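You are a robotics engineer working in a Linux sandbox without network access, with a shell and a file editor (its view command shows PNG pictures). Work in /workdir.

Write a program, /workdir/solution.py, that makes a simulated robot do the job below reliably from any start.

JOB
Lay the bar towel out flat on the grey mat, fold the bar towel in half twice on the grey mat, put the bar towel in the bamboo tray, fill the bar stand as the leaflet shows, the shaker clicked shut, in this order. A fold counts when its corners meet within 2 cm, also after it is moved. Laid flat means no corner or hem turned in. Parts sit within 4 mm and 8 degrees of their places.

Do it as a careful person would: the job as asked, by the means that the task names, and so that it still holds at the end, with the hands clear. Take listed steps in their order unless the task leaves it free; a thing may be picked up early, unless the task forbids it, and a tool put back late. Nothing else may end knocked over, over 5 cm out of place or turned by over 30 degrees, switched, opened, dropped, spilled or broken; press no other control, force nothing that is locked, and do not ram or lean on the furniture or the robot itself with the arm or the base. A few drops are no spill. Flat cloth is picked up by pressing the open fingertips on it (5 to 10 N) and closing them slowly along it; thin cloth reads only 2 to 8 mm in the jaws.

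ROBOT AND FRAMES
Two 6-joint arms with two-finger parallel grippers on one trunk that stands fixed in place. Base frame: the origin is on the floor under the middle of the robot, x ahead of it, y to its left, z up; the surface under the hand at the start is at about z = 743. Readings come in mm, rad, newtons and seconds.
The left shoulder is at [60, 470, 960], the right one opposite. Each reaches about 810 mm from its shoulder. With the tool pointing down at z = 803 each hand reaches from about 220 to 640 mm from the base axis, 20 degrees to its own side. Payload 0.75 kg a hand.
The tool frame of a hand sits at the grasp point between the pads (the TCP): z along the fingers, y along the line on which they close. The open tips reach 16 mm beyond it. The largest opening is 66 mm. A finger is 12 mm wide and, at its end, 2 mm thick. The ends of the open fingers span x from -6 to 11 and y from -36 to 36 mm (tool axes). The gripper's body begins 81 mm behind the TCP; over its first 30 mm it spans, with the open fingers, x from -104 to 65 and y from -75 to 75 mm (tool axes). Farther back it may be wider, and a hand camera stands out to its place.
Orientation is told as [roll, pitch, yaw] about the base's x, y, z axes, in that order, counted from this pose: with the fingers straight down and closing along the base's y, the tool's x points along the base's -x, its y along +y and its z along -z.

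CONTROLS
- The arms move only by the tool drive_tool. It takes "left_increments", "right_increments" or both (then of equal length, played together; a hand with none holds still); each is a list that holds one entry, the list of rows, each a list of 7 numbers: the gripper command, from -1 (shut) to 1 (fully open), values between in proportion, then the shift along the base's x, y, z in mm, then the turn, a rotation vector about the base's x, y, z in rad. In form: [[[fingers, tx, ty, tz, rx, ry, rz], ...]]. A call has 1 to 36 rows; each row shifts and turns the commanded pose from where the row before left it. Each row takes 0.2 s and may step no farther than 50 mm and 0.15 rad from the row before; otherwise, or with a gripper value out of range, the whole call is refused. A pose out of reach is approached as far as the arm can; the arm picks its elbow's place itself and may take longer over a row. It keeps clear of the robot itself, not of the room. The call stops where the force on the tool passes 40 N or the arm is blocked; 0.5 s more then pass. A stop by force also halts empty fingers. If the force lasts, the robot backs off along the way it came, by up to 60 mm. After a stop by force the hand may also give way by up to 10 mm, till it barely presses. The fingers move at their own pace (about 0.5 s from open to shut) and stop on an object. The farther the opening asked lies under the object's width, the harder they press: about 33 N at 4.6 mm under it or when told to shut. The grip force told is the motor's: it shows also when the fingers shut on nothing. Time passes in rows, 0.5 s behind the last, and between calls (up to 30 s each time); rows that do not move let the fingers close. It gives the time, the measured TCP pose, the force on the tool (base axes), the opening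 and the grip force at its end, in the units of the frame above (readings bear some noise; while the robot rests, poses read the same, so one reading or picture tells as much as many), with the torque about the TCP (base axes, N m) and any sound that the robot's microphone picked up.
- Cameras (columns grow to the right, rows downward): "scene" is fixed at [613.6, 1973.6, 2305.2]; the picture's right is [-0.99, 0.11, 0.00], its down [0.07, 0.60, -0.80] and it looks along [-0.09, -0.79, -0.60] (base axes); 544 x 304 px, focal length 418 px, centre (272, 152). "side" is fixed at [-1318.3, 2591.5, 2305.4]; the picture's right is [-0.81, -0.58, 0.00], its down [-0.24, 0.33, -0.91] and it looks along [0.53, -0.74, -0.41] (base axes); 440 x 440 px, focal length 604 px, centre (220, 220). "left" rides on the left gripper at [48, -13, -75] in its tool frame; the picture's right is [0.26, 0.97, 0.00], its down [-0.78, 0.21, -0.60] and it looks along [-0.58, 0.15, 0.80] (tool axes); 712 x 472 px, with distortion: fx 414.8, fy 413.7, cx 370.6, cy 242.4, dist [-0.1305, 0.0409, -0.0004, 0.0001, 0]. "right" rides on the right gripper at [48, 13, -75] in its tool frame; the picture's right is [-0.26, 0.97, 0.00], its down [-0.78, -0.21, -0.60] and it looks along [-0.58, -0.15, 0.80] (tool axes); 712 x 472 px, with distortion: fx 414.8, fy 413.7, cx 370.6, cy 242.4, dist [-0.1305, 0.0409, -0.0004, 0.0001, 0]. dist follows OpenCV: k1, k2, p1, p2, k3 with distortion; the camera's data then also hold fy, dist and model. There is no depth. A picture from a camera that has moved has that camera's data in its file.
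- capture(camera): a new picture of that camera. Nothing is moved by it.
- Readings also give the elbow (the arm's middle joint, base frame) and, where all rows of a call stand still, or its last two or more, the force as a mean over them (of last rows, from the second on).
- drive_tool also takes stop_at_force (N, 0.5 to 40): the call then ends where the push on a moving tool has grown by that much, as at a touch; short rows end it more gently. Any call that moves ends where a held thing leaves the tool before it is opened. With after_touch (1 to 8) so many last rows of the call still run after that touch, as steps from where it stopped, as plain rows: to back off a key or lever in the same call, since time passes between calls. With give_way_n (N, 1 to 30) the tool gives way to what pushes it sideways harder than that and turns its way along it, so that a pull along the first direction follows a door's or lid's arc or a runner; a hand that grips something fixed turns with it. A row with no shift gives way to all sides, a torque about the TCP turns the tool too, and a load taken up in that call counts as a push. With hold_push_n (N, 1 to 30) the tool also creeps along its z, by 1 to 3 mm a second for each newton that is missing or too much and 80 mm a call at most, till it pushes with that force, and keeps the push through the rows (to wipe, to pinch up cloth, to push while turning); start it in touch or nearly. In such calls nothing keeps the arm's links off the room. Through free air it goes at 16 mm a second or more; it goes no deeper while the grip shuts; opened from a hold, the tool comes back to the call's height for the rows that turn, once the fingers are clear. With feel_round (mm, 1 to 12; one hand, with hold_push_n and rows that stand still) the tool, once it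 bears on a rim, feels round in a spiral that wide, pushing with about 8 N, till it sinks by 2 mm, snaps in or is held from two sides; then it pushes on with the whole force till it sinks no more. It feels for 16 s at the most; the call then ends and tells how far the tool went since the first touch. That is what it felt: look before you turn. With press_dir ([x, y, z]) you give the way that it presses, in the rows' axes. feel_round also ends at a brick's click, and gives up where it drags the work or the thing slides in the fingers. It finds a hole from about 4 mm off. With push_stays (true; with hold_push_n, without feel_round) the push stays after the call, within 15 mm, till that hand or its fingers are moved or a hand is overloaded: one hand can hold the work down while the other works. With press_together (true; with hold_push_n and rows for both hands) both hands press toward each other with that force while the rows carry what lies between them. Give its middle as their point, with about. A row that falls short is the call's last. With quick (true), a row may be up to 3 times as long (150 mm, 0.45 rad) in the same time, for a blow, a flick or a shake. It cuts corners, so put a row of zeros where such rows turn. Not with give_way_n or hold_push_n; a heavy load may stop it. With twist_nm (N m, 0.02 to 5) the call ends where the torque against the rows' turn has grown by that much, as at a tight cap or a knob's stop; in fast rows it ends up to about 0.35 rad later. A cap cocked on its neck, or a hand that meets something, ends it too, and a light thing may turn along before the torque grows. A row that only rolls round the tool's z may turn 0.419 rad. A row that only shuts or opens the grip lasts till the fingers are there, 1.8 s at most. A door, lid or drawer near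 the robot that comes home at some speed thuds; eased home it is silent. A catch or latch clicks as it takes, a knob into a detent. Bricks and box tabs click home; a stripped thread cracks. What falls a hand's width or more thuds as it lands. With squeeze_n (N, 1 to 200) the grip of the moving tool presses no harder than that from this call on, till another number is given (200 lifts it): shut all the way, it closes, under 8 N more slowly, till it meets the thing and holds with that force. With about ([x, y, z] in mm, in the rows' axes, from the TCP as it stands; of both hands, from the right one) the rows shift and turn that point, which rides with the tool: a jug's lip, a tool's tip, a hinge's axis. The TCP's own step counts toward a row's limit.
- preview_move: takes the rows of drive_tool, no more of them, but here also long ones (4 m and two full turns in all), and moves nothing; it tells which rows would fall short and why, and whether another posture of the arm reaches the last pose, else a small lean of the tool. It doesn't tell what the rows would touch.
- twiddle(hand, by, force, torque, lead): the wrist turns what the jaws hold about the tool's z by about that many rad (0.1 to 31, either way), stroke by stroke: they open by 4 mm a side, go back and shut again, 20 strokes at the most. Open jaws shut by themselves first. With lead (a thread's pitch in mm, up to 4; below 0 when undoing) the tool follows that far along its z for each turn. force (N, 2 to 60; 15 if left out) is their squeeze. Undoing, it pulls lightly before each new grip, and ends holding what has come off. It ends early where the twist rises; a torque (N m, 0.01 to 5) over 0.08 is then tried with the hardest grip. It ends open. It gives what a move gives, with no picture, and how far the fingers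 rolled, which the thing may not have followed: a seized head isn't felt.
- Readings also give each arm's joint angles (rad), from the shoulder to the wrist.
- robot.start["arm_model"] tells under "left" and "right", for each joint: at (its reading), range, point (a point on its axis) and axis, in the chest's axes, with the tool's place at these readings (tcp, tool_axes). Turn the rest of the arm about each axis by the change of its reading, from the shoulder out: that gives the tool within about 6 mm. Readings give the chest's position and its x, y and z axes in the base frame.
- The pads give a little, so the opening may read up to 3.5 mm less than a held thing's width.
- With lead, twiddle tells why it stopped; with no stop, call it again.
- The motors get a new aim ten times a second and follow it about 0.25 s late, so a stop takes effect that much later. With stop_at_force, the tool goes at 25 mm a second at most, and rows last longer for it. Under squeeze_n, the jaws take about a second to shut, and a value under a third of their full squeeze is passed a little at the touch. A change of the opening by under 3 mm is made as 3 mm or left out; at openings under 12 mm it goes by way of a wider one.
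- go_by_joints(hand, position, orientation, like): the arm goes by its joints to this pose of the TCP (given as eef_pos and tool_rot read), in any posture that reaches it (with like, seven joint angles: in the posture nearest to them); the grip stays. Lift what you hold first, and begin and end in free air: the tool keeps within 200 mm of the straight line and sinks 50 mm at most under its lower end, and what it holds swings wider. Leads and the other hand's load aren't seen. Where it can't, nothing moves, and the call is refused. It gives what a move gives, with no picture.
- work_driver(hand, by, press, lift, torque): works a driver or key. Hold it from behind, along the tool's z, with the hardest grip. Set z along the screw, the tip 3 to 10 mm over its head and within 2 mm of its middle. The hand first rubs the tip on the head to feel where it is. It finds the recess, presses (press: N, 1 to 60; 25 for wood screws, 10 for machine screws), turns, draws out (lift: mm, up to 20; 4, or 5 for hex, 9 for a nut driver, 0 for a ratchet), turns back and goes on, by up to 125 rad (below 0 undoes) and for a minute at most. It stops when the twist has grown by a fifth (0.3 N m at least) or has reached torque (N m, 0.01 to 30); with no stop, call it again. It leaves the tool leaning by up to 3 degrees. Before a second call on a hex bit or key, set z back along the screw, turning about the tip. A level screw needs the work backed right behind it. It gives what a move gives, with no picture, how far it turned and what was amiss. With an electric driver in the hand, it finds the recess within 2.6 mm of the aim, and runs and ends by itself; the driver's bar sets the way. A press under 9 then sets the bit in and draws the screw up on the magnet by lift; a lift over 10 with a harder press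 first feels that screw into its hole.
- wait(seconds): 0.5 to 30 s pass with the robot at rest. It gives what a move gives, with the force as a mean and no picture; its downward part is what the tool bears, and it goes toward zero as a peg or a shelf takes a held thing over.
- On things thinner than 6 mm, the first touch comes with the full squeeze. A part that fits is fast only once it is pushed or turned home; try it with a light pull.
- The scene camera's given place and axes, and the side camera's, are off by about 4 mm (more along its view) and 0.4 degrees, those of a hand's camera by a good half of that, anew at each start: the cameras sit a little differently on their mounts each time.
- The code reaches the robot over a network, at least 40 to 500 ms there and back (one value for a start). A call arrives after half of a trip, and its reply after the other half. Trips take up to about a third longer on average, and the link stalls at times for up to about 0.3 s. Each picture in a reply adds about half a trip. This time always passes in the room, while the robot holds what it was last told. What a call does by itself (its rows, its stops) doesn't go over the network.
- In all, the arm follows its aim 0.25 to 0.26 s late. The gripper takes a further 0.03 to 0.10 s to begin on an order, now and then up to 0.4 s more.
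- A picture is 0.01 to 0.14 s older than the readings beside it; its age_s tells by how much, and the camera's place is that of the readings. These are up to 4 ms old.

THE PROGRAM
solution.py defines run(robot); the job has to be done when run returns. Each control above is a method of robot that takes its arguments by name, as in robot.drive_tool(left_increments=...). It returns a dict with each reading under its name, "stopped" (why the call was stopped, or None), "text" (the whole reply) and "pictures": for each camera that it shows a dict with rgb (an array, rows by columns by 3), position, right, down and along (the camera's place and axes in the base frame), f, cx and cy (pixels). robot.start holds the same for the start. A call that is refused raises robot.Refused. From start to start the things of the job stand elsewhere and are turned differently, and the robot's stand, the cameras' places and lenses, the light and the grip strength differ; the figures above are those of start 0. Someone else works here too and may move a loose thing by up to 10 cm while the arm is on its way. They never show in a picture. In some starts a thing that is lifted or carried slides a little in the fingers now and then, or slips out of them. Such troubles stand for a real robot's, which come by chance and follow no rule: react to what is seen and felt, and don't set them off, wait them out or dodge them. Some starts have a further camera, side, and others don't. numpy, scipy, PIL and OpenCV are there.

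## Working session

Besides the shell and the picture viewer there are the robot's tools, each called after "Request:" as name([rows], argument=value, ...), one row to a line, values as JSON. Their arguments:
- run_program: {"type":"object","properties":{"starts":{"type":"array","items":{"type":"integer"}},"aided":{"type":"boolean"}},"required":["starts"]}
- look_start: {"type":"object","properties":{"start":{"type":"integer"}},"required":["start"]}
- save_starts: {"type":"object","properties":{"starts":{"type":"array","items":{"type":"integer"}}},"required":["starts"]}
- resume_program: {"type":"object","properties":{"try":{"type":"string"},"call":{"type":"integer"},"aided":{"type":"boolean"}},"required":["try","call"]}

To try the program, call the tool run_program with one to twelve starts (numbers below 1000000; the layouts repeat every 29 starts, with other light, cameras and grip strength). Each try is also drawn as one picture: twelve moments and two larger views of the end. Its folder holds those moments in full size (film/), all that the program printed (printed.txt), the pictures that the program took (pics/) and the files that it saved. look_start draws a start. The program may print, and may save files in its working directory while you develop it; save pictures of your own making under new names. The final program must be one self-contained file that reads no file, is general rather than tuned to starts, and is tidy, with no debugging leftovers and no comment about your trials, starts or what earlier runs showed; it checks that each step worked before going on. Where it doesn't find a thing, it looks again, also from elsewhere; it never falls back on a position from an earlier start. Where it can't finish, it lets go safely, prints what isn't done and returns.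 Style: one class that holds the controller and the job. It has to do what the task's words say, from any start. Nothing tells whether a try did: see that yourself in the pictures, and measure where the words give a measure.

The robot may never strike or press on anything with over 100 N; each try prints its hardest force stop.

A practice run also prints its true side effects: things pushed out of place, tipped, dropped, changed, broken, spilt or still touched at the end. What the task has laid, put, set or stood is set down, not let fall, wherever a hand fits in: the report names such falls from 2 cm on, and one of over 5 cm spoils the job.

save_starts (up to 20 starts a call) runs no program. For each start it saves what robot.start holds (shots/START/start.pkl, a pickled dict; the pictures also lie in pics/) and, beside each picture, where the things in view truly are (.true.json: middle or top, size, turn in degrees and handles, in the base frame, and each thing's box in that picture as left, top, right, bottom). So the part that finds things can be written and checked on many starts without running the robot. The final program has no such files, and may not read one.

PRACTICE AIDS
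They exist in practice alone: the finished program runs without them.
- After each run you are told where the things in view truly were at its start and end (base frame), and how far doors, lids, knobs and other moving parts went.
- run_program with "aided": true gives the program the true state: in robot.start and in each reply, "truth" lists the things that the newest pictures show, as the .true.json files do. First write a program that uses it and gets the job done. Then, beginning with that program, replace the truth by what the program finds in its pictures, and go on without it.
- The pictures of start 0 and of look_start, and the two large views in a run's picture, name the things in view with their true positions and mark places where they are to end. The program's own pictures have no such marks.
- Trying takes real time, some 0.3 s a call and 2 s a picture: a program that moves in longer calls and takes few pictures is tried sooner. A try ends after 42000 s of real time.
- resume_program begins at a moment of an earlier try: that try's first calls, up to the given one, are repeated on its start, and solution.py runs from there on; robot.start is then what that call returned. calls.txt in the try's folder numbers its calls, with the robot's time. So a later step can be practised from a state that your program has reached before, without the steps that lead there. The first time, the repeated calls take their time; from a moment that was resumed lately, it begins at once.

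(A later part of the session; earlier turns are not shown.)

```bash
cd /workdir && cat src/00_head.py && cat src/40_towel.py
```

```text
"""Fold the bar towel into its tray, then fill the bar stand as the leaflet shows.

Lengths are in mm and angles in rad. A pose is a pair (position, rotation matrix) in the base frame.
"""
from contextlib import suppress

import cv2
import numpy as np
from scipy import ndimage
from scipy.optimize import least_squares
from scipy.spatial.transform import Rotation

HANDS = ("left", "right")
SIDE = {"left": 1, "right": -1}
OTHER = {"left": "right", "right": "left"}
UP = np.array([0.0, 0.0, 1.0])
FINGERS_DOWN = np.diag([-1.0, 1.0, -1.0])

JOINTS = [0, 1, 3, 4, 5, 6]
# How far each joint trails its command: by friction, and for each N m of load by more friction and by yielding.
JOINT_PLAY = np.array([2.7, 7.0, 2.0, 2.6, 4.2, 2.4]) * 1e-3
LOAD_PLAY = 1.8e-3
JOINT_GIVE = np.array([8.0, 4.5, 5.5, 12.0, 12.0, 0.0]) * 1e-3
# Expected size of an arm's errors: joint zeros, bending per N m of its own weight, shift of its foot.
ARM_ERROR = np.r_[np.radians([1, 1, 1, 3, 3, 3]), np.radians([0.01, 0.1, 0.2, 0.3, 0.6, 0.3]), 6, 3, 2]
# The front and the top of the beam that bears the arms.
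BEAM_X, BEAM_Z = 170.0, 850.0

FULL_OPENING = 66.0
TIP = np.array([3.5, 0.0, 15.7])
PAD = np.array([3.0, 0.0, 8.0])
# Straight edges of a finger in the tool frame; y counts outward from the pad.
FINGER_EDGES = np.array([[[7.0, 0.0, 15.65], [0.0, 0.0, 15.69]],
                         [[-2.91, 0.32, 12.0], [-12.57, 2.97, -15.0]],
                         [[8.78, 3.97, 12.0], [13.31, 13.18, -10.0]]])

TABLE_Z = 740.0
MAT_Z = 743.0
MAT_HALF = np.array([170.0, 220.0])
CLOTH_Z = MAT_Z + 1
TRAY_Z = 746.0
TRAY_RIM_Z = 762.0
TRAY_HALF = np.array([101.5, 126.5])
CHART_ORIGIN = np.array([160.0, -720.0, 0.0])
CHART_SIZE = (720, 1400)

TOWEL_HALF = np.array([137.0, 187.0])
# How far the outermost stripes lie from the two long hems.
STRIPE_MARGINS = (15.3, 23.3)
STRIPE_PITCH = 58.85
SPREAD_TRIES = 16
TOWEL_TRIES = 4
PINCH_FORCE = 5.5
FLAT_CORNER = 0.55
HEM_INSET = 22.0
SHEAR = 20.0
CLOTH_GAP = 0.25
PLEAT = 52.0
STRIP_LEAN = 0.25
STRIP_MIDDLE = 68.0
HEM_GRIP = {"bite": 27.0, "thickness": 2.0, "slant": 0.3}
BACK_GRIP = {"bite": 22.0, "thickness": 14.0, "nudge": 12.0}
BACK_ROLL = -0.3
EDGE_ROLL = 0.35

# Outlines of the round bar parts: pairs of height and radius, from the foot up.
PROFILES = {name: np.array(profile, float) for name, profile in {
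    "tin": [(0, 24.5), (75, 27.6), (100, 27.7)],
    "dome": [(0, 26.5), (7.9, 26.5), (8, 28.8), (18, 28.8), (26, 26), (32, 20), (36, 12.6), (48.5, 12)],
    "cap": [(0, 16.8), (20, 16.8), (23, 14.8)],
    "jigger": [(0, 17.5), (35, 9), (39, 9), (74, 17.2)],
    "bottle": [(0, 14), (3, 15.4), (55, 15.5), (67, 7.5), (72.9, 7.5), (73, 9.3), (90, 9.3)],
    "muddler": [(0, 12.5), (30, 13), (72, 8), (84, 8), (107, 11), (114, 11), (123, 8.6), (125, 5)]}.items()}
# The stand's holes: distance along it from its middle, and radius.
HOLES = {"tin": (-74.7, 27.1), "jigger": (-8.2, 19.6), "bottle": (43.9, 17.2), "muddler": (89.3, 14.6)}
STAND_HALF = np.array([110.0, 40.0])
STAND_Z = 770.0
OVER_BAR_Z = 940.0
BAR_TRIES = 12
GOOD_FIT = 0.5
TOUCH_FORCE = 6.0
LABEL_DEGREES = 125
# For each part, in the leaflet's order: the height at which it is gripped, and how deep it sinks into its seat.
GRIPS = {"tin": (94, 22), "dome": (46.5, 8), "cap": (16, 13.5), "jigger": (69, 22), "bottle": (81, 22), "muddler": (111, 22)}
SITS_ON = {"dome": "tin", "cap": "dome"}

    # ------------------------------------------------------------------ handling cloth

    def ground(self, point):
        """Height of cloth that lies at a place."""
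        if (np.abs((point - self.tray[0]) @ self.tray[1])[:2] < TRAY_HALF).all():
            return TRAY_Z + 4
        return CLOTH_Z if (np.abs(point - self.mat)[:2] < MAT_HALF + 10).all() else TABLE_Z + 1

    def first_clear(self, hand, choices, rises, opening=FULL_OPENING):
        """The first of several lists of poses that is in reach, also some way up and down, and has room."""
        shape = np.r_[hand_shape(opening), TIP + np.outer(np.linspace(-0.5, 0.5, 15), [0, opening, 0])]
        best, most = None, -np.inf
        for poses in choices:
            if all(self.in_reach(hand, pose, rises) for pose in poses):
                room = min(self.room(placed(pose, shape)) for pose in poses)
                if room > 12:
                    return poses
                if room > most + 1:
                    best, most = poses, room
        if most < 0:
            raise Trouble(f"the {hand} hand cannot get at the towel")
        return best

    def touch_pose(self, hand, point, heading, opening=PLEAT):
        """Both fingertips level at a point, closing across heading or nearly so."""
        choices = sorted((2 * abs(skew) + 0.7 * abs(lean) + 1.5 * back, heading + skew + np.pi * back, lean)
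                         for skew in np.linspace(-0.6, 0.6, 7) for lean in np.linspace(-0.5, 0.7, 25) for back in (0, 1))
        return self.first_clear(hand, ([(point - attitude(way, lean) @ lowest_tip(lean), attitude(way, lean))]
                                       for _, way, lean in choices), (-10, 70), opening)[0]

    def facing(self, hand, tip, roll=0.0):
        """A pose that faces the other hand with the fingertips at a point, tipped as far as need be."""
        axis = unit([-SIDE[hand], -np.clip((tip[2] - CLOTH_Z - 20) / 40, 0, 2), 0])
        rotations = [turn(tilt * axis) @ turn([0, -roll, 0]) @ attitude(-SIDE[hand] * np.pi / 2, 0.1)
                     for tilt in sorted(np.arange(-0.4, 1.5, 0.05), key=abs)]
        return self.first_clear(hand, [[(tip - rotation @ TIP, rotation)] for rotation in rotations], (-5, 12))[0]

    def pair(self, middle, half, roll=0.0):
        return {hand: self.facing(hand, middle + [0, SIDE[hand] * half, 0], roll) for hand in HANDS}

    def span(self):
        return norm(self.tip("left") - self.tip("right"))

    def has_cloth(self, hand):
        return self.opening[hand] == 0 and self.gap(hand) >= CLOTH_GAP

    def check_hold(self, hands):
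        if self.now["stopped"]:
            self.set_fingers(hands, 0, 1)
        for hand in hands:
            if not self.has_cloth(hand):
                raise Trouble(f"the towel is not in the {hand} hand")

    def come_down(self, goals, opening):
        """Bring the fingertips from above to just over the cloth."""
        self.opening.update({hand: opening for hand in goals})
        self.swing({hand: raised(pose, 70) for hand, pose in goals.items()})
        for rise in (14, 4):
            self.glide({hand: [raised(pose, rise)] for hand, pose in goals.items()}, 30)

    def rise(self, hands, height):
        """Raise hands, and more if their command lay so deep under what they pressed on that they stayed there."""
        before, count = {hand: self.tip(hand)[2] for hand in hands}, int(height / 20) + 1
        for _ in range(3):
            self.drive(dict.fromkeys(hands, np.tile([0, 0, height / count, 0, 0, 0], (count, 1))))
            hands = [hand for hand in hands if self.tip(hand)[2] < before[hand] + 4]
            if not hands:
                return

    def close_on_cloth(self, hands, rows, openings):
        """Press the fingertips down, close them slowly along the cloth and lift it a little.

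        Cloth that shifts between the pads may end the call early; the fingers then go on from where they are.
        """
        for _ in range(5):
            if not self.drive(dict.fromkeys(hands, rows), dict.fromkeys(hands, openings), **pressing(PINCH_FORCE)):
                break
            gap = min(map(self.gap, hands))
            rows, openings = np.r_[np.zeros((3, 6)), rows[openings < gap - 2]], np.r_[[gap] * 3, openings[openings < gap - 2]]
            openings[-1] = 0
        self.rise(hands, 30)
        self.say('pinch', {h: self.gap(h) for h in hands})  #DBG

    def pinch(self, goals, opening=PLEAT):
        """Gather a pleat of the uppermost layer."""
        self.come_down(goals, opening)
        ramp = np.r_[[opening] * 4, np.arange(opening - 4, 31, -4), 26, 20, 12, 0, 0]
        self.close_on_cloth(list(goals), np.zeros((len(ramp), 6)), ramp)

    def take_edge(self, hand, edge, along, inward, bite, thickness, slant=0.0, nudge=0.0):
        """Grip cloth at a point of its edge: one finger holds it down, while the other closes in and scrapes it up.

        Closing at a slant toward a corner spares its tip; a nudge inward first makes the back of a fold rear up.
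        Tells whether the hand has all layers.
        """
        opening = bite + 10 + 0.65 * thickness
        openings = slow_closing(opening)

        def poses(skew, lean):
            side, way = np.array([along, inward]) @ turn(skew * np.cross(along, inward)).T
            return [edge_pose(edge + bite * way, way, attitude(bearing(side), lean), thickness, width) for width in openings]

        choices = sorted((abs(lean) + 4 * abs(skew - slant), skew, lean)
                         for skew in np.arange(-0.3, 0.31 + slant / 2, 0.15) for lean in np.linspace(-0.5, 0.9, 29))
        path = self.first_clear(hand, (poses(*choice) for _, *choice in choices), (-10, 70), opening - 10)
        self.come_down({hand: path[0]}, opening)
        rows = increments(path)
        if nudge:
            rows = np.r_[rows[:5], np.tile(np.r_[nudge / 3 * inward, 0, 0, 0], (3, 1)), rows[4:]]
            openings = np.r_[[opening] * 4, openings]
        self.close_on_cloth([hand], rows, openings[1:])
        if self.gap(hand) > 0.22 * thickness:
            return True
        self.let_go([hand])
        return False

    def carry(self, stations, step=30.0):
        """Lead the hands that hold the towel through a list of poses by hand."""
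        stopped = self.glide({hand: [poses[hand] for poses in stations] for hand in stations[0]}, step)
        self.check_hold(stations[0])
        if stopped:
            raise Trouble("the hands were stopped while they carried the towel")

    def tauten(self, middle, half):
        """Lift the towel to a place and part the hands, but not against taut cloth. Tells half of their distance."""
        self.carry([self.pair(middle, min(self.span() / 2, half) - 12)])
        stopped = self.glide({hand: [pose] for hand, pose in self.pair(middle, half).items()}, stop_at_force=18)
        self.check_hold(HANDS)
        self.say('taut', self.span(), 2 * half, bool(stopped), self.force('left'), self.force('right'))  #DBG
        return min(half, self.span() / 2 + (0 if stopped else 4))

    def let_go(self, hands):
        """Open the fingers, but wide only once they have left the cloth."""
        if self.has_cloth("right"):
            self.last_grip = at_height(self.tip("right"), CLOTH_Z)
        self.set_fingers(hands, 20, 2)
        rows = np.tile([0, 0, 14, 0, 0, 0], (5, 1))
        self.drive(dict.fromkeys(hands, rows), dict.fromkeys(hands, [20, 20, 24, 45, FULL_OPENING]))

    def leave_towel(self):
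        """Lower the towel onto the table if a hand still has it, let go, and bring both hands to rest."""
        keeper = max(filter(self.has_cloth, HANDS[::-1]), key=lambda hand: min(self.gap(hand), 1.2), default=None)
        for hand in sorted(HANDS, key=lambda hand: hand == keeper):
            if hand == keeper:
                with suppress(Trouble):
                    if self.tip(hand)[2] > CLOTH_Z + 130:
                        self.trail(hand)
                    position, rotation = self.pose(hand)
                    self.glide({hand: [self.aloft(hand, at_height(position, min(position[2], TRAY_RIM_Z + 30)), rotation)]})
            if self.opening[hand] < FULL_OPENING or self.tip(hand)[2] < CLOTH_Z + 50:
                self.let_go([hand])
            self.swing({hand: self.resting_pose(hand)})

    # ------------------------------------------------------------------ spreading the towel

    def take_corner(self, hand, corner):
        """Take a flat corner by the edge of its long hem, which leaves no pleat. Tells whether the hand has it."""
        self.inset[hand] = HEM_INSET
        with suppress(Trouble):
            for _ in range(3):
                corner = self.inspect_corner(hand, corner["point"])
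                self.say('take', hand, round(corner['score'], 2))  #DBG
                if corner["score"] < FLAT_CORNER - 0.25:
                    break
                edge = corner["point"] + HEM_INSET * corner["long"]
                if self.take_edge(hand, edge, corner["long"], corner["short"], **HEM_GRIP):
                    return True
        return False

    def take_side(self, hand, towel, corner, axis, inset, grip):
        """Take the lying towel by a side that runs along one of its axes, at some distance from a corner (two signs)."""
        sides = -towel["axes"].T[:2] * np.array(corner)[:, None]
        along, inward = sides[axis], sides[1 - axis]
        for _ in range(3):
            edge = self.find_edge(hand, towel["middle"] - towel["size"] / 2 @ sides, along, inward, inset)
            if self.take_edge(hand, edge, along, inward, **grip):
                return
        raise Trouble(f"the {hand} hand does not get hold of the towel")

    def take_any_corner(self, hand, view):
        """Pick the towel up by what looks most like a corner; after a vain try, by its far end. Tells if it is in reach.

        Where several corners may lie on each other, both fingers come down on the uppermost one.
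        """
        fresh = self.folded or self.last_grip is None
        origin, scale = (view["middle"], 400) if fresh else (self.last_grip, 30)
        if self.folded:
            origin, scale = view["middle"] - [70, 90, 0], 100

        def merit(corner):
            return corner["score"] + norm(corner["point"] - origin) / scale + self.dice.uniform(0, 0.1)

        middle = {"point": view["middle"], "inward": -compass(self.outward(hand, view["middle"])), "score": 1}
        for corner in sorted(view["corners"], key=merit, reverse=True) + [middle]:
            run, aside, _ = ((view["outline"] - corner["point"]) @ turn(bearing(corner["point"] - origin) * UP)).T
            if self.folded or not fresh and np.ptp(aside[run > -15]) > 55:
                depth, opening = 46, 48
            else:
                depth, opening = 42 if fresh and corner["score"] < FLAT_CORNER else 30, FULL_OPENING
            point = corner["point"] + depth * corner["inward"]
            try:
                pose = self.touch_pose(hand, at_height(point, self.ground(point)), bearing(corner["inward"]), opening)
            except Trouble:
                continue
            self.say('any corner', corner.get('score'), depth, corner["point"] - self.mat)  #DBG
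            self.pinch({hand: pose}, opening)
            self.check_hold([hand])
            self.folded = False
            return True
        return False

    def pick_up_towel(self):
        """Take the towel in the right hand. If it lies too far to the left for that, the left hand fetches it."""
        view = self.find_towel()
        self.swing({"left": self.resting_pose("left")})
< truncated lines 302-309 >
...e mat till it lies stretched out."""
        x = self.towel_place()[0] - 35
        limit = min([125] + [foot[1] - np.sqrt(max((100 + 0.6 * PROFILES[name][-1, 0]) ** 2 - (foot[0] - x) ** 2, 0))
                             for name, foot in self.parts.items()])
        first, last = (-125, limit - 15) if hand == "left" else (limit, limit - 460)
        position = self.pose(hand)[0]
        rotation = attitude(SIDE[hand] * (twist - np.pi / 2))
        self.swing({hand: self.aloft(hand, [min(position[0], 540), position[1], 1130], rotation, 25)})
        for point, step in (([x, first, 1200], 35), ([x, first + 0.72 * (last - first), 880], 30),
                            ([x, last - farther, 845 + farther], 25)):
            places = np.linspace(self.pose(hand)[0], point, 4)[1:]
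            self.glide({hand: [self.aloft(hand, place, rotation, 25) for place in places]}, step)

    def hold_diagonal(self):
        """Trail the towel by a corner, and take the corner at its far end with the left hand.

        Tells whether the flap with that corner's long hem will hang on the far side (1) or on the near one (-1).
        """
        self.pick_up_towel()
        longest = 0
        for twist, farther, least in ((0.1, 0, 80), (1.3, 30, 80), (0.7, 30, 75), (-0.5, 30, 70), (2.0, 30, 55)):
            self.trail("right", twist, farther)
            self.check_hold(["right"])
            held = self.tip("right")
            view = self.see_towel(self.look_at("left", at_height(held + [0, 310, 0], CLOTH_Z), -1.4))
            end = max(view["corners"], key=lambda c: c["point"][1] + 25 * c["score"], default={"point": held, "score": 0})
            self.say('end len', norm(end["point"] - held), 'score', end.get('score'), 'long' in end and self.open_length(view, end)); self.tw()  #DBG
            is_open = end["score"] > FLAT_CORNER - 0.1 and self.open_length(view, end) >= least
            longest = max(longest, norm(end["point"] - held))
            if longest < (1.54 if is_open else 1.36) * norm(TOWEL_HALF):
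                break
            if is_open and self.take_corner("left", end):
                line = at_height(held - end["point"], 0)
                stripes = np.array([self.stripe_direction(view, end["point"] + part * line, 30) for part in (0.15, 0.45, 0.6)])
                return 1 if np.sin(2 * (bearing(stripes.T) - bearing(line))).sum() > 0 else -1
            self.swing({"left": self.resting_pose("left")})
        raise Trouble("the trailing towel does not end in an open corner")

    def lay_doubled(self, way):
        """Lay the towel down doubled along its diagonal, and free the right hand. Tells the upper flap's corner, if it shows."""
        place = np.array([400, min(self.mat[1] - 40, -50), CLOTH_Z])
        half = self.tauten(place + 310 * UP, 186)
        wipes = ((70, 240), (-50, 120), (-130, 110), (-140, 280), (-140, 230), (20, 70), (120, 32))
        self.carry([self.pair(place + [-way * x, 0, z], half) for x, z in wipes])
        self.let_go(["right"])
        held = at_height(self.tip("left"), CLOTH_Z)
        view = self.see_towel(self.look_at("right", held + [way * 150, -270, 0], 1.3, 400))

        def merit(corner):
            hem = held - corner["point"]
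            stripes = self.stripe_direction(view, corner["point"] + 0.55 * hem + 25 * corner["short"], 35)
            covered = abs(stripes @ corner["long"]) < 0.85
            return corner["score"] + unit(hem) @ corner["long"] / 2 - abs(norm(hem) - 2 * TOWEL_HALF[1] + 25) / 50 - 2 * covered

        self.say('flap', way, np.array([merit(c) for c in view["corners"]])); self.tw(); self.mark('W')  #DBG
        return max((corner for corner in view["corners"] if merit(corner) > 0), key=merit, default=None)

    def hold_long_hem(self, way):
        """Change the right hand's hold from the end of the diagonal to the end of the left hand's long hem."""
        corner = self.lay_doubled(way)
        if corner is None:
            view = self.see_towel(self.look_at("right", self.last_grip, 1.3, 330))
            self.last_grip = self.tip("left")
            if view["corners"] and self.take_any_corner("right", view):
                corner = self.lay_doubled(-way)
        if corner is None or not self.take_corner("right", corner):
            raise Trouble("the corner of the towel's upper flap does not lie open")

    def towel_place(self):
        """Where the flat towel's middle belongs: on the mat, toward where the arms reach best and away from the bar."""
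        best = [414, min([-25] + [foot[1] - 280 for foot in self.parts.values()])]
        return at_height(np.clip(best, self.mat[:2] - 18, self.mat[:2] + 14), CLOTH_Z)

    def lay_out(self):
        """Let the towel hang from a long hem and draw it onto the mat, toward the robot."""
        left, right = (self.inset[hand] for hand in HANDS)
        place = self.towel_place() + [0, (right - left) / 2, 0]
        half = self.tauten(place + [40, 0, 320], TOWEL_HALF[1] - (left + right) / 2 - 1)
        far = min(230, 665 - place[0])
        stations = ((far, 305, 0, 0), (far - 10, 265, 0, 0), (55, 160, 1, 0.1), (-45, 77, 3, 0.2), (-108, 30, 4, 0.15), (-136, 8, 4, 0.1))
        self.carry([self.pair(place + [x, 0, z], half + stretch, roll) for x, z, stretch, roll in stations], 22)
        self.say('down', self.span(), self.tip('left') - place, self.tip('right') - place, self.force('left'), self.force('right'))  #DBG
        self.let_go(HANDS)

    def take_hem(self, towel, hems):
        """Take the laid towel by the long hem whose corners lie better, past whatever is turned in at its ends."""
        def merit(way):
            lack = max(2 * TOWEL_HALF[1] - norm(hems[way]["left"]["point"] - hems[way]["right"]["point"]), 10)
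            return sum(np.clip(corner["score"], 0.2, 0.72) for corner in hems[way].values()) - lack / 100

        for way in sorted((1, -1), key=merit, reverse=True):
            try:
                for hand in HANDS:
                    self.inset[hand] = 52 if hems[way][hand]["score"] < FLAT_CORNER - 0.1 else HEM_INSET
                    self.say('hem', way, hand, self.inset[hand])  #DBG
                    self.take_side(hand, towel, (way, SIDE[hand]), 1, self.inset[hand], HEM_GRIP)
                return
            except Trouble as trouble:
                self.say('Trouble:', trouble)  #DBG
                self.leave_towel()
        raise Trouble("the hands do not get hold of a long hem")

    def spread_towel(self):
        """Lay the towel out flat on the mat, however it lies now. Tells how it and its corners lie then."""
        lays = 0
        for attempt in range(SPREAD_TRIES + 1):
            towel = self.survey_mat()
            hems = self.inspect_hems(towel) if towel and len(towel["points"]) > 2.4 * TOWEL_HALF.prod() else None
            if hems and self.lies_flat(towel, hems, min(12 + attempt, 17)):
                self.mark('flat')  #DBG
                return towel, hems
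            if attempt == SPREAD_TRIES:
                break
            lays = lays + 1 if hems and lays < 5 else 0
            try:
                if lays:
                    self.take_hem(towel, hems)
                else:
                    self.hold_long_hem(self.hold_diagonal())
                self.lay_out()
                self.mark('laid')  #DBG
            except Trouble as trouble:
                self.say('Trouble:', trouble)  #DBG
                lays += 2
                self.leave_towel()
        raise Trouble("the towel does not lie flat")

    # ------------------------------------------------------------------ folding

    def fold_lengthwise(self, towel, hems):
        """Lift the flat towel by both ends of its middle line, so that its halves fall together, and lay it down.

        The right hand keeps its hold.
        """
        (across, along, _), left, right = towel["axes"].T, TOWEL_HALF[1] - 22, 27 - TOWEL_HALF[1]
        middle = {hand: towel["middle"] + np.clip((corner["point"] - towel["middle"]) @ across - TOWEL_HALF[0], -7, 0) * across
                  for hand, corner in hems[1].items()}
        self.margins = self.stripe_margins(hems)
        self.say('margins', self.margins, [(m - towel["middle"]) @ across for m in middle.values()])  #DBG
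        self.folded = True
        self.pinch({"left": self.touch_pose("left", middle["left"] + left * along, bearing(-along)),
                    "right": slanted(middle["right"] + right * along - 2 * across + 3 * UP, 0.65, np.pi / 2)})
        place = at_height([max(self.mat[0] - 38, 405), self.towel_place()[1]], CLOTH_Z)
        stations = ((10, 0, 170), (105, -SHEAR, 150), (40, -SHEAR, 105), (-20, -SHEAR, 55), (-70, -SHEAR / 2, 20), (-100, 0, 6))
        self.carry([{"left": self.facing("left", point + [0, left, 0]), "right": slanted(point + [0, right, 3], 0.65, np.pi / 2)}
                    for point in place + stations], 20)
        self.let_go(["left"])
        self.mark('f1'); self.look('right'); self.tw()  #DBG

    def slant(self, hand, tip, roll, spin=0.0, lean=0.0, yaw=0.0):
        """A slanted pose, with the fingers swung farther away from the shoulder if it takes that."""
        return self.first_clear(hand, ([slanted(tip, roll - SIDE[hand] * more, spin, lean + ahead, yaw)]
                                       for more in np.arange(0.0, 1.5, 0.05) for ahead in (0.0, 0.1, 0.2)), (-8, 10))[0]

    def slide_to_middle(self):
        """Raise the strip's right end; while the left hand holds its back, the right one slides down to its middle."""
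        low, yaw = at_height(self.tip("right"), MAT_Z), 0.3
        along = compass(yaw + np.pi / 2)
        self.carry([{"right": slanted(low + rise, 0.65, np.pi / 2, 0, part * yaw)}
                    for rise, part in (([15, 3, 46], 0.3), ([91, 23, 105], 1))], 15)
        high = self.tip("right")
        away, *grips = (self.slant("left", high + y * along + z * UP, -0.9, np.pi / 2, 0, yaw / 2)
                        for y, z in ((70, 55), (29, -3), (26, -14), (26, -25)))
        self.opening["left"] = 48
        self.swing({"left": away})
        for grip in grips:
            self.set_fingers(["left"], 48, 2)
            self.glide({"left": [grip]}, 12)
            self.set_fingers(["left"], 0, 5)
            if self.gap("left") > 1:
                break
        self.check_hold(["left"])
        self.look('right'); self.say('beside', self.gap('left'), self.tip('left') - high); self.tw()  #DBG
        self.set_fingers(["right"], 36, 2)
        self.glide({"right": [slanted(high - 8 * along + [3, 0, -69], 0.9, np.pi / 2, 0, yaw)]}, 10)
        self.look('right'); self.say('slid', self.tip('right') - high); self.tw()  #DBG
        self.set_fingers(["right"], 0, 5)
        self.set_fingers(["left"], 30, 2)
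        self.drive({"left": np.tile(np.r_[10 * along + 16 * UP, 0, 0, 0], (4, 1))})
        self.carry([{"right": slanted(low + place, 0.8, spin)} for place, spin in (([81, 2, 24], 0.9), ([75, -3, 8], 0.7))], 15)

    def square_grip(self):
        """Let the strip's end rest on the lower finger, turn the right hand square to it and grip again."""
        tip = at_height(self.tip("right"), MAT_Z + 7)
        parts, openings = np.r_[0, 0, 0, np.linspace(0, 1, 7), [1] * 7], np.r_[8, 16, 24, [30] * 7, 24, 18, 12, 6, 0, 0, 0]
        track = [self.joints("right")]
        for part, opening in zip(parts, openings):
            track.append(self.reach("right", slanted(tip, 0.8, 0.7 * (1 - part), STRIP_LEAN * part, 0, opening), track[-1]))
            if track[-1] is None:
                raise Trouble("the right hand cannot turn at the towel's end")
        self.follow({"right": track[1:]}, openings={"right": openings})
        self.check_hold(["right"])

    def lead_edge(self, stations, lean=0.0, yaw=0.0, step=20.0):
        self.carry([{"right": self.slant("right", tip, roll, 0, lean, yaw)} for tip, roll in stations], step)

    def fold_across(self):
        """Draw the strip by its right end well into that hand's reach, and turn the end over onto the other."""
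        tip = self.tip("right")
        corner, axes = self.survey_strip(tip + [0, 60, 0], 280)
        across, along, _ = (corner - tip) @ axes
        bite = 2 * TOWEL_HALF[1] - along
        self.say('held', across, bite, self.gap('right')); self.look('right'); self.tw()  #DBG
        start = at_height([tip[0] + 15, self.mat[1] - MAT_HALF[1] + 42 - TOWEL_HALF[1] + bite], CLOTH_Z + 70)
        self.lead_edge([(at_height(tip - [0, 15, 0], start[2]), 0.7), (start, 0.7)], STRIP_LEAN)
        corner, axes = self.survey_strip(start + [0, along - 150, 0], 150)
        end = corner - axes @ [across - 3.5, 25 + 0.4 * bite, 0]
        self.say('left end', end - self.mat, bearing(axes[:, 0])); self.tw()  #DBG
        arc = ((0.12, 90), (0.35, 120), (0.6, 110), (0.85, 65), (0.97, 30), (1, 16))
        self.lead_edge([(at_height(start + part * (end - start), CLOTH_Z + z), 0.55 - 1.1 * part) for part, z in arc],
                       STRIP_LEAN, bearing(axes[:, 0]))
        self.say('flipped', self.tip('right') - end, self.gap('right')); self.look('right'); self.tw()  #DBG
        self.set_fingers(["right"], 18, 2)
        self.glide({"right": [self.slant("right", end + [0, y, z], -0.5, 0, STRIP_LEAN)
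                              for y, z in ((15, 24), (35, 45), (35, 90))]}, 12)
        self.mark('f2')  #DBG
        return self.check_folds(self.survey_mat())

    def draw_into_tray(self, towel):
        """Take the folded towel by its back and draw it over the rim, with its open end trailing."""
        self.swing({"left": self.resting_pose("left")})
        self.find_tray()
        self.take_side("right", towel, (-1, -1), 0, STRIP_MIDDLE, BACK_GRIP)
        self.tw()  #DBG
        tips = placed(self.tray, np.array([[0, 90, 70], [0, -35, 45], [0, -70, 12]]))
        self.lead_edge([(tip, BACK_ROLL) for tip in (at_height(self.tip("right") - [0, 5, 0], tips[0, 2]), *tips)],
                       0, bearing(self.tray[1][:, 0]), 15)
        self.drive({"right": np.tile([0, -3, 1, 0, 0, 0], (4, 1))}, {"right": [12, 20, 28, 36]})
        self.rise(["right"], 60)
        self.mark('tray')  #DBG
        self.find_tray()
        towel = self.check_folds(self.survey_tray())
        if (np.abs((towel["points"] - self.tray[0]) @ self.tray[1])[:, :2] > TRAY_HALF + 4).any():
            raise Trouble("the towel lies on the tray's rim")

    def put_towel_away(self):
        """Spread the towel, fold it twice and put it in the tray; if a step fails, begin anew."""
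        for _ in range(TOWEL_TRIES):
            try:
                self.fold_lengthwise(*self.spread_towel())
                self.slide_to_middle()
                self.square_grip()
                return self.draw_into_tray(self.fold_across())
            except Trouble as trouble:
                self.say('Trouble (towel):', trouble)  #DBG
                reason = trouble
                self.leave_towel()
        raise reason
```

```bash
cd /workdir && sed -n 212,228p src/40_towel.py && cat src/30_cloth_vision.py
```

```text
    def pick_up_towel(self):
        """Take the towel in the right hand. If it lies too far to the left for that, the left hand fetches it."""
        view = self.find_towel()
        self.swing({"left": self.resting_pose("left")})
        if not self.take_any_corner("right", view):
            self.swing({"right": self.resting_pose("right")})
            if self.take_any_corner("left", view):
                self.trail("left")
            raise Trouble("the towel is out of the right hand's reach")

    def trail(self, hand, twist=0.0, farther=0.0):
        """Let the towel hang from one hand, clear of the bar parts, and draw it over the mat till it lies stretched out."""
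        x = self.towel_place()[0] - 35
        limit = min([125] + [foot[1] - np.sqrt(max((100 + 0.6 * PROFILES[name][-1, 0]) ** 2 - (foot[0] - x) ** 2, 0))
                             for name, foot in self.parts.items()])
        first, last = (-125, limit - 15) if hand == "left" else (limit, limit - 460)

    # ------------------------------------------------------------------ seeing the towel

    def look_at(self, hand, target, heading, distance=450.0):
        """A picture of a place, as steeply from above as the arm allows, between its open fingers."""
        for lean in np.arange(-0.1, 0.95, 0.1):
            pose = self.viewing_pose(hand, target, attitude(heading, lean), distance)
            if self.reach(hand, pose) is not None:
                break
        self.opening[hand] = FULL_OPENING
        self.swing({hand: pose})
        return self.look(hand)

    def see_towel(self, view):
        """Add to a view what it shows of the towel on the table: its patch of the chart and its outline's corners."""
        seen = view["seen"] = chart(view, ~self.finger_shadow[view["hand"]], CLOTH_Z) > 0.99
        view["tint"] = np.minimum(chart(view, magenta(view["rgb"]), CLOTH_Z), 0.5)
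        least = np.interp(chart(view, view["rgb"][..., 1], CLOTH_Z), [140, 210], [0.33, 0.2])
        purple = grow(grow((view["tint"] > least) & seen, -1), 1)
        towel = view["towel"] = ndimage.binary_fill_holes(largest_patch(grow(grow(purple, 9), -9)))
        view.update(middle=None, corners=[])
        if towel.sum() > 1500:
            view["middle"] = chart_points(np.argwhere(towel), CLOTH_Z).mean(0)
            view["outline"] = outline(towel, CLOTH_Z)
            view["free"] = on_chart(grow(seen, -4), view["outline"]) > 0.5
            view["corners"] = list(self.outline_corners(view))
        return view

    @staticmethod
    def outline_corners(view):
        """The towel's own corners, lying flat, score high: square, straight, with a stripe along one side."""
        points = view["outline"]
        ahead, behind = np.roll(points, -22, 0) - points, np.roll(points, 22, 0) - points
        angles = (bearing(behind.T) - bearing(ahead.T)) % (2 * np.pi)
        sharpest = (angles < 2.4) & (angles == ndimage.minimum_filter1d(angles, 31, mode="wrap"))
        for i in np.flatnonzero(sharpest & ndimage.minimum_filter1d(view["free"], 41, mode="wrap")):
            lines = [fit_line(points[(i + way * np.arange(5, 35)) % len(points)]) for way in (1, -1)]
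            middles, sides, scatter = map(np.array, zip(*lines))
            point = meet(middles, sides)[0]
            point = point if norm(point - points[i]) < 6 else points[i]
            steps = np.arange(4.0, 38.0)[:, None]
            patch = on_chart(view["tint"], point + steps[:, None] * sides[0] + steps * sides[1])
            likeness, long, margin = max(
                (correlation(turned, -np.exp(-((steps.T - margin - off) / 4.5) ** 2) + 0 * steps), long, margin)
                for long, turned in enumerate((patch, patch.T)) for margin in STRIPE_MARGINS for off in (-1, 0, 1))
            yield {"point": point, "inward": turn(angles[i] / 2 * UP) @ unit(ahead[i]), "long": sides[long],
                   "short": sides[1 - long], "margin": margin,
                   "like": likeness, "cos": sides[0] @ sides[1], "scatter": scatter,  #DBG
                   "score": likeness - abs(sides[0] @ sides[1]) / 2 - scatter.max() / 6}

    @staticmethod
    def open_length(view, corner):
        """How far from a corner, along its hems, the stripes show that the towel lies flat and uncovered."""
        for length in range(40, 100, 5):
            depth = np.arange(5.0, length - 5)
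            points = corner["point"] + np.outer(depth, corner["short"]) + np.outer(length - depth, corner["long"])
            off = (depth - corner["margin"] + 25 + np.arange(-3, 4)[:, None] * length / 80) % STRIPE_PITCH - 25
            if max(correlation(on_chart(view["tint"], points), -np.exp(-(row / 4.5) ** 2)) for row in off) < 0.6:
                break
        return length

    @staticmethod
    def stripe_direction(view, around, radius):
        """The way that the towel's stripes mostly run near a point."""
        cells = np.argwhere(grow(view["towel"], -5))
        cells = tuple(cells[norm(chart_points(cells, around[2]) - around) < radius].T)
        slope = [ndimage.gaussian_filter(view["tint"], 2, order)[cells] for order in ((1, 0), (0, 1))]
        return compass(np.angle(((slope[0] + 1j * slope[1]) ** 2).sum()) / 2 + np.pi / 2)

    def find_towel(self):
        """A view that has the towel in its middle, wherever on the table it lies."""
        for x, y, heading in ((-30, -120, 1.3), (160, -360, 0.1), (0, 100, 1.3), (-40, -400, -0.3), (220, -100, 0.7),
                              (200, -560, -0.3)):
            view = self.see_towel(self.look_at("right", self.mat + [x, y, 0], heading))
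            if view["middle"] is not None:
                beside = view["middle"][1] < self.mat[1] - 270
                heading = self.outward("right", view["middle"]) if beside else 1.3
                view = self.see_towel(self.look_at("right", view["middle"], heading))
            if view["middle"] is not None:
                return view
        raise Trouble("the towel is not to be seen")

    def measure_towel(self, views):
        """How the towel lies, from two views from opposite sides: its rectangle, and how far each corner falls short."""
        one, other = views
        covered = (one["towel"] | ~one["seen"]) & (other["towel"] | ~other["seen"]) & (one["towel"] | other["towel"])
        if covered.sum() < 3000:
            return None
        points = chart_points(np.argwhere(covered), CLOTH_Z)
        middle, axes, size = rectangle(points)
        blunt = size.sum() / 2 - ((points - middle) @ axes @ [[1, 1, -1, -1], [1, -1, 1, -1], [0, 0, 0, 0]]).max(0)
        self.say('RECT', size.round(), blunt.max().round()); self.tw()  #DBG
        return {"points": points, "middle": middle, "axes": axes, "size": size, "blunt": blunt, "views": views,
                "corner": middle + axes[:, :2] @ size / 2}

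    @staticmethod
    def stripe_end(view, towel):
        """How far inside a folded towel's far side and left end the outer stripe of its top layer breaks off."""
        across, along, _ = ((towel["points"] - towel["corner"]) @ towel["axes"]).T
        points = towel["corner"] + (np.dstack(np.mgrid[-50:20, -92:23]) + [0, along[across > -50].max()]) @ towel["axes"].T[:2]
        tint, inside = on_chart(view["tint"], points), grow(on_chart(view["towel"], points) > 0.5, -2)
        white = ndimage.gaussian_filter1d(np.clip(1 - tint / np.percentile(tint, 80), 0, 1) * inside, 2, 0)
        track = [white[:, 3].argmax()] * 6
        for column in white.T[6:]:
            low = max(track[-5] - 2, 0)
            if column[low:low + 5].max() < 0.6 * white[track[0], 3]:
                break
            track.append(low + column[low:low + 5].argmax())
        return 50 - track[-5], 92 - len(track)

    def check_fold(self, towel, size, within, margin):
        """Pass on a folded towel whose outline and top layer leave no room for corners that lie apart."""
        if towel is None or (np.abs(towel["size"] - size) > within).any() or towel["blunt"].max() > 20:
            raise Trouble("the corners of the folded towel do not meet")
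        shortfall = np.mean([self.stripe_end(view, towel) for view in towel["views"]], axis=0) - [margin, 0]
        self.say('short', shortfall.round().astype(int).tolist())  #DBG
        if norm(np.maximum(shortfall, 0)) > 14.5:
            raise Trouble("the top layer of the folded towel falls short")
        return towel

    def check_folds(self, towel):
        return self.check_fold(towel, TOWEL_HALF - [2, 3], 12, self.margins[-1])

    def inspect_corner(self, hand, place):
        """Look closely at the corner of the towel's outline that lies near a place."""
        corners = self.see_towel(self.look_at(hand, place - [0, SIDE[hand] * 10, 0], -SIDE[hand] * 1.2, 260))["corners"]
        return max((corner for corner in corners if norm(corner["point"] - place) < 70),
                   key=lambda corner: 30 * corner["score"] - norm(corner["point"] - place),
                   default={"point": place, "score": -1.0, "margin": 0.0})

    def inspect_hems(self, towel):
        """The corners of the laid towel's near (-1) and far (1) hem, by hand."""
        points = towel["points"]
        return {way: {hand: self.inspect_corner(hand, points[(points @ towel["axes"] @ [way, SIDE[hand], 0]).argmax()])
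                      for hand in HANDS} for way in (-1, 1)}

    @staticmethod
    def stripe_margins(hems):
        """How far the outer stripes lie from the near (-1) and the far (1) hem."""
        vote = sum(way * max(corner["score"], 0) * (corner["margin"] - np.mean(STRIPE_MARGINS))
                   for way, hem in hems.items() for corner in hem.values())
        return dict(zip((-1, 1) if vote > 0 else (1, -1), STRIPE_MARGINS))

    def lies_flat(self, towel, hems, within):
        """Whether the hems and all four corners lie where those of the whole towel belong, square on the mat."""
        points = np.array([corner["point"] for hem in hems.values() for corner in hem.values()])
        offsets = np.abs((points - points.mean(0)) @ towel["axes"])[:, :2] - TOWEL_HALF
        flaws = np.r_[offsets.ravel(), (towel["size"] - 2 * TOWEL_HALF) * [1.5, 1], 0.6 * towel["blunt"]]
        self.say('flat?', [round(100 * c['score']) for h in hems.values() for c in h.values()], np.abs(offsets).max().round())  #DBG
        return np.abs(flaws).max() < within and (np.abs(points - self.mat)[:, :2] < MAT_HALF + 10).all()

    def find_edge(self, hand, corner, along, inward, inset):
        """The point on a straight side of the towel at some distance from a corner of its outline, from a close look."""
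        view = self.see_towel(self.look_at(hand, corner + inset / 2 * along, -SIDE[hand] * 1.25, 280))
        if view["middle"] is not None:
            points = on_level(view, project(view, view["outline"][view["free"]]), CLOTH_Z + 1) - corner
            run, depth = (points[norm(points) < 150] @ np.c_[along, inward]).T
            end = run[depth < 70].min(initial=np.inf)
            side = depth[(np.abs(run - end - max(inset, 24)) < 12) & (depth < 70)]
            if len(side) > 5:
                return corner + (end + inset) * along + np.median(side) * inward
        raise Trouble("the towel's edge is not where it should be")

    def survey_mat(self):
        """Look at the mat from both sides. Tells how the towel lies."""
        goals = {}
        for hand in HANDS:
            for back in range(0, 160, 8):
                goals[hand] = self.mat + [-75, SIDE[hand] * (320 + back), 370 - back / 3], attitude(-SIDE[hand] * np.pi / 2)
                if self.reach(hand, goals[hand]) is not None:
                    break
        self.opening = dict.fromkeys(HANDS, FULL_OPENING)
        self.swing(goals)
        return self.measure_towel([self.see_towel(self.look(hand)) for hand in HANDS])

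    def survey_strip(self, begin, length):
        """Look at the strip's left part, which begins near a point. Tells the pose of its far left corner."""
        view = self.see_towel(self.look_at("left", at_height(begin + [0, length / 2, 0], CLOTH_Z), -1.45, 220 + 0.6 * length))
        view["towel"][:, :int(begin[1] - CHART_ORIGIN[1])] = False
        self.swing({"left": self.resting_pose("left")})
        strip = self.check_fold(self.measure_towel([view, view]), [TOWEL_HALF[0] - 2, length], [12, 45], self.margins[1])
        return strip["corner"], strip["axes"]

    def see_tray(self, view):
        """The best match in a view for the tray's rim, a thin bright line on wood: its strength, middle and yaw."""
        light = cv2.GaussianBlur(np.log(chart(view, view["rgb"][..., 1], TRAY_RIM_Z) + 15), (0, 0), 1.2)
        wood = (view["rgb"][..., 0] > 1.2 * view["rgb"][..., 2]) & ~self.finger_shadow[view["hand"]]
        layers = np.dstack([light, chart(view, wood, TRAY_RIM_Z)])[::2, ::2]
        half = np.round((TRAY_HALF + 3) / 2).astype(int)
        matches = []
        for degrees in np.arange(-90, 90, 1.5):
            warp = cv2.getRotationMatrix2D((175, 125), -degrees, 1) + [[0, 0, 25], [0, 0, 75]]
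            light, wood = np.moveaxis(cv2.warpAffine(layers, warp, (400, 400)), 2, 0)
            sides = []
            for axis in (0, 1):
                ridge = light - np.maximum(np.roll(light, 3, axis), np.roll(light, -3, axis))
                line = ndimage.uniform_filter1d(np.clip(ridge / 0.1, 0, 1) * wood, 2 * half[1 - axis] - 12, 1 - axis)
                sides += [np.roll(line, way * half[axis], axis) for way in (1, -1)]
            match = np.sort(sides, axis=0)[:3].mean(0)
            row, column = np.unravel_index(match.argmax(), match.shape)
            cell = 2 * cv2.invertAffineTransform(warp) @ [column, row, 1]
            matches.append((match.max(), chart_points(cell[None, ::-1], TRAY_Z)[0], np.radians(degrees)))
        return max(matches, key=lambda match: match[0])

    def find_tray(self):
        """Note the pose of the tray's floor, with y along its long sides."""
        for x, y, heading in ((-60, -400, -0.5), (-60, -400, 0.6), (60, -420, 0.0), (-40, -520, -0.3), (0, -280, 0.6)):
            view = self.look_at("right", self.mat + [x, y, 0], heading, 480)
            strength, middle, yaw = self.see_tray(view)
            self.say('tray', strength, middle, yaw)  #DBG
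            if strength > 0.3:
                self.tray = middle, turn(yaw * UP)
                return
        raise Trouble("the bamboo tray is not to be seen")

    def survey_tray(self):
        return self.measure_towel([self.see_towel(self.look_at("right", self.tray[0], heading, 330)) for heading in (-1.5, 1.5)])
```

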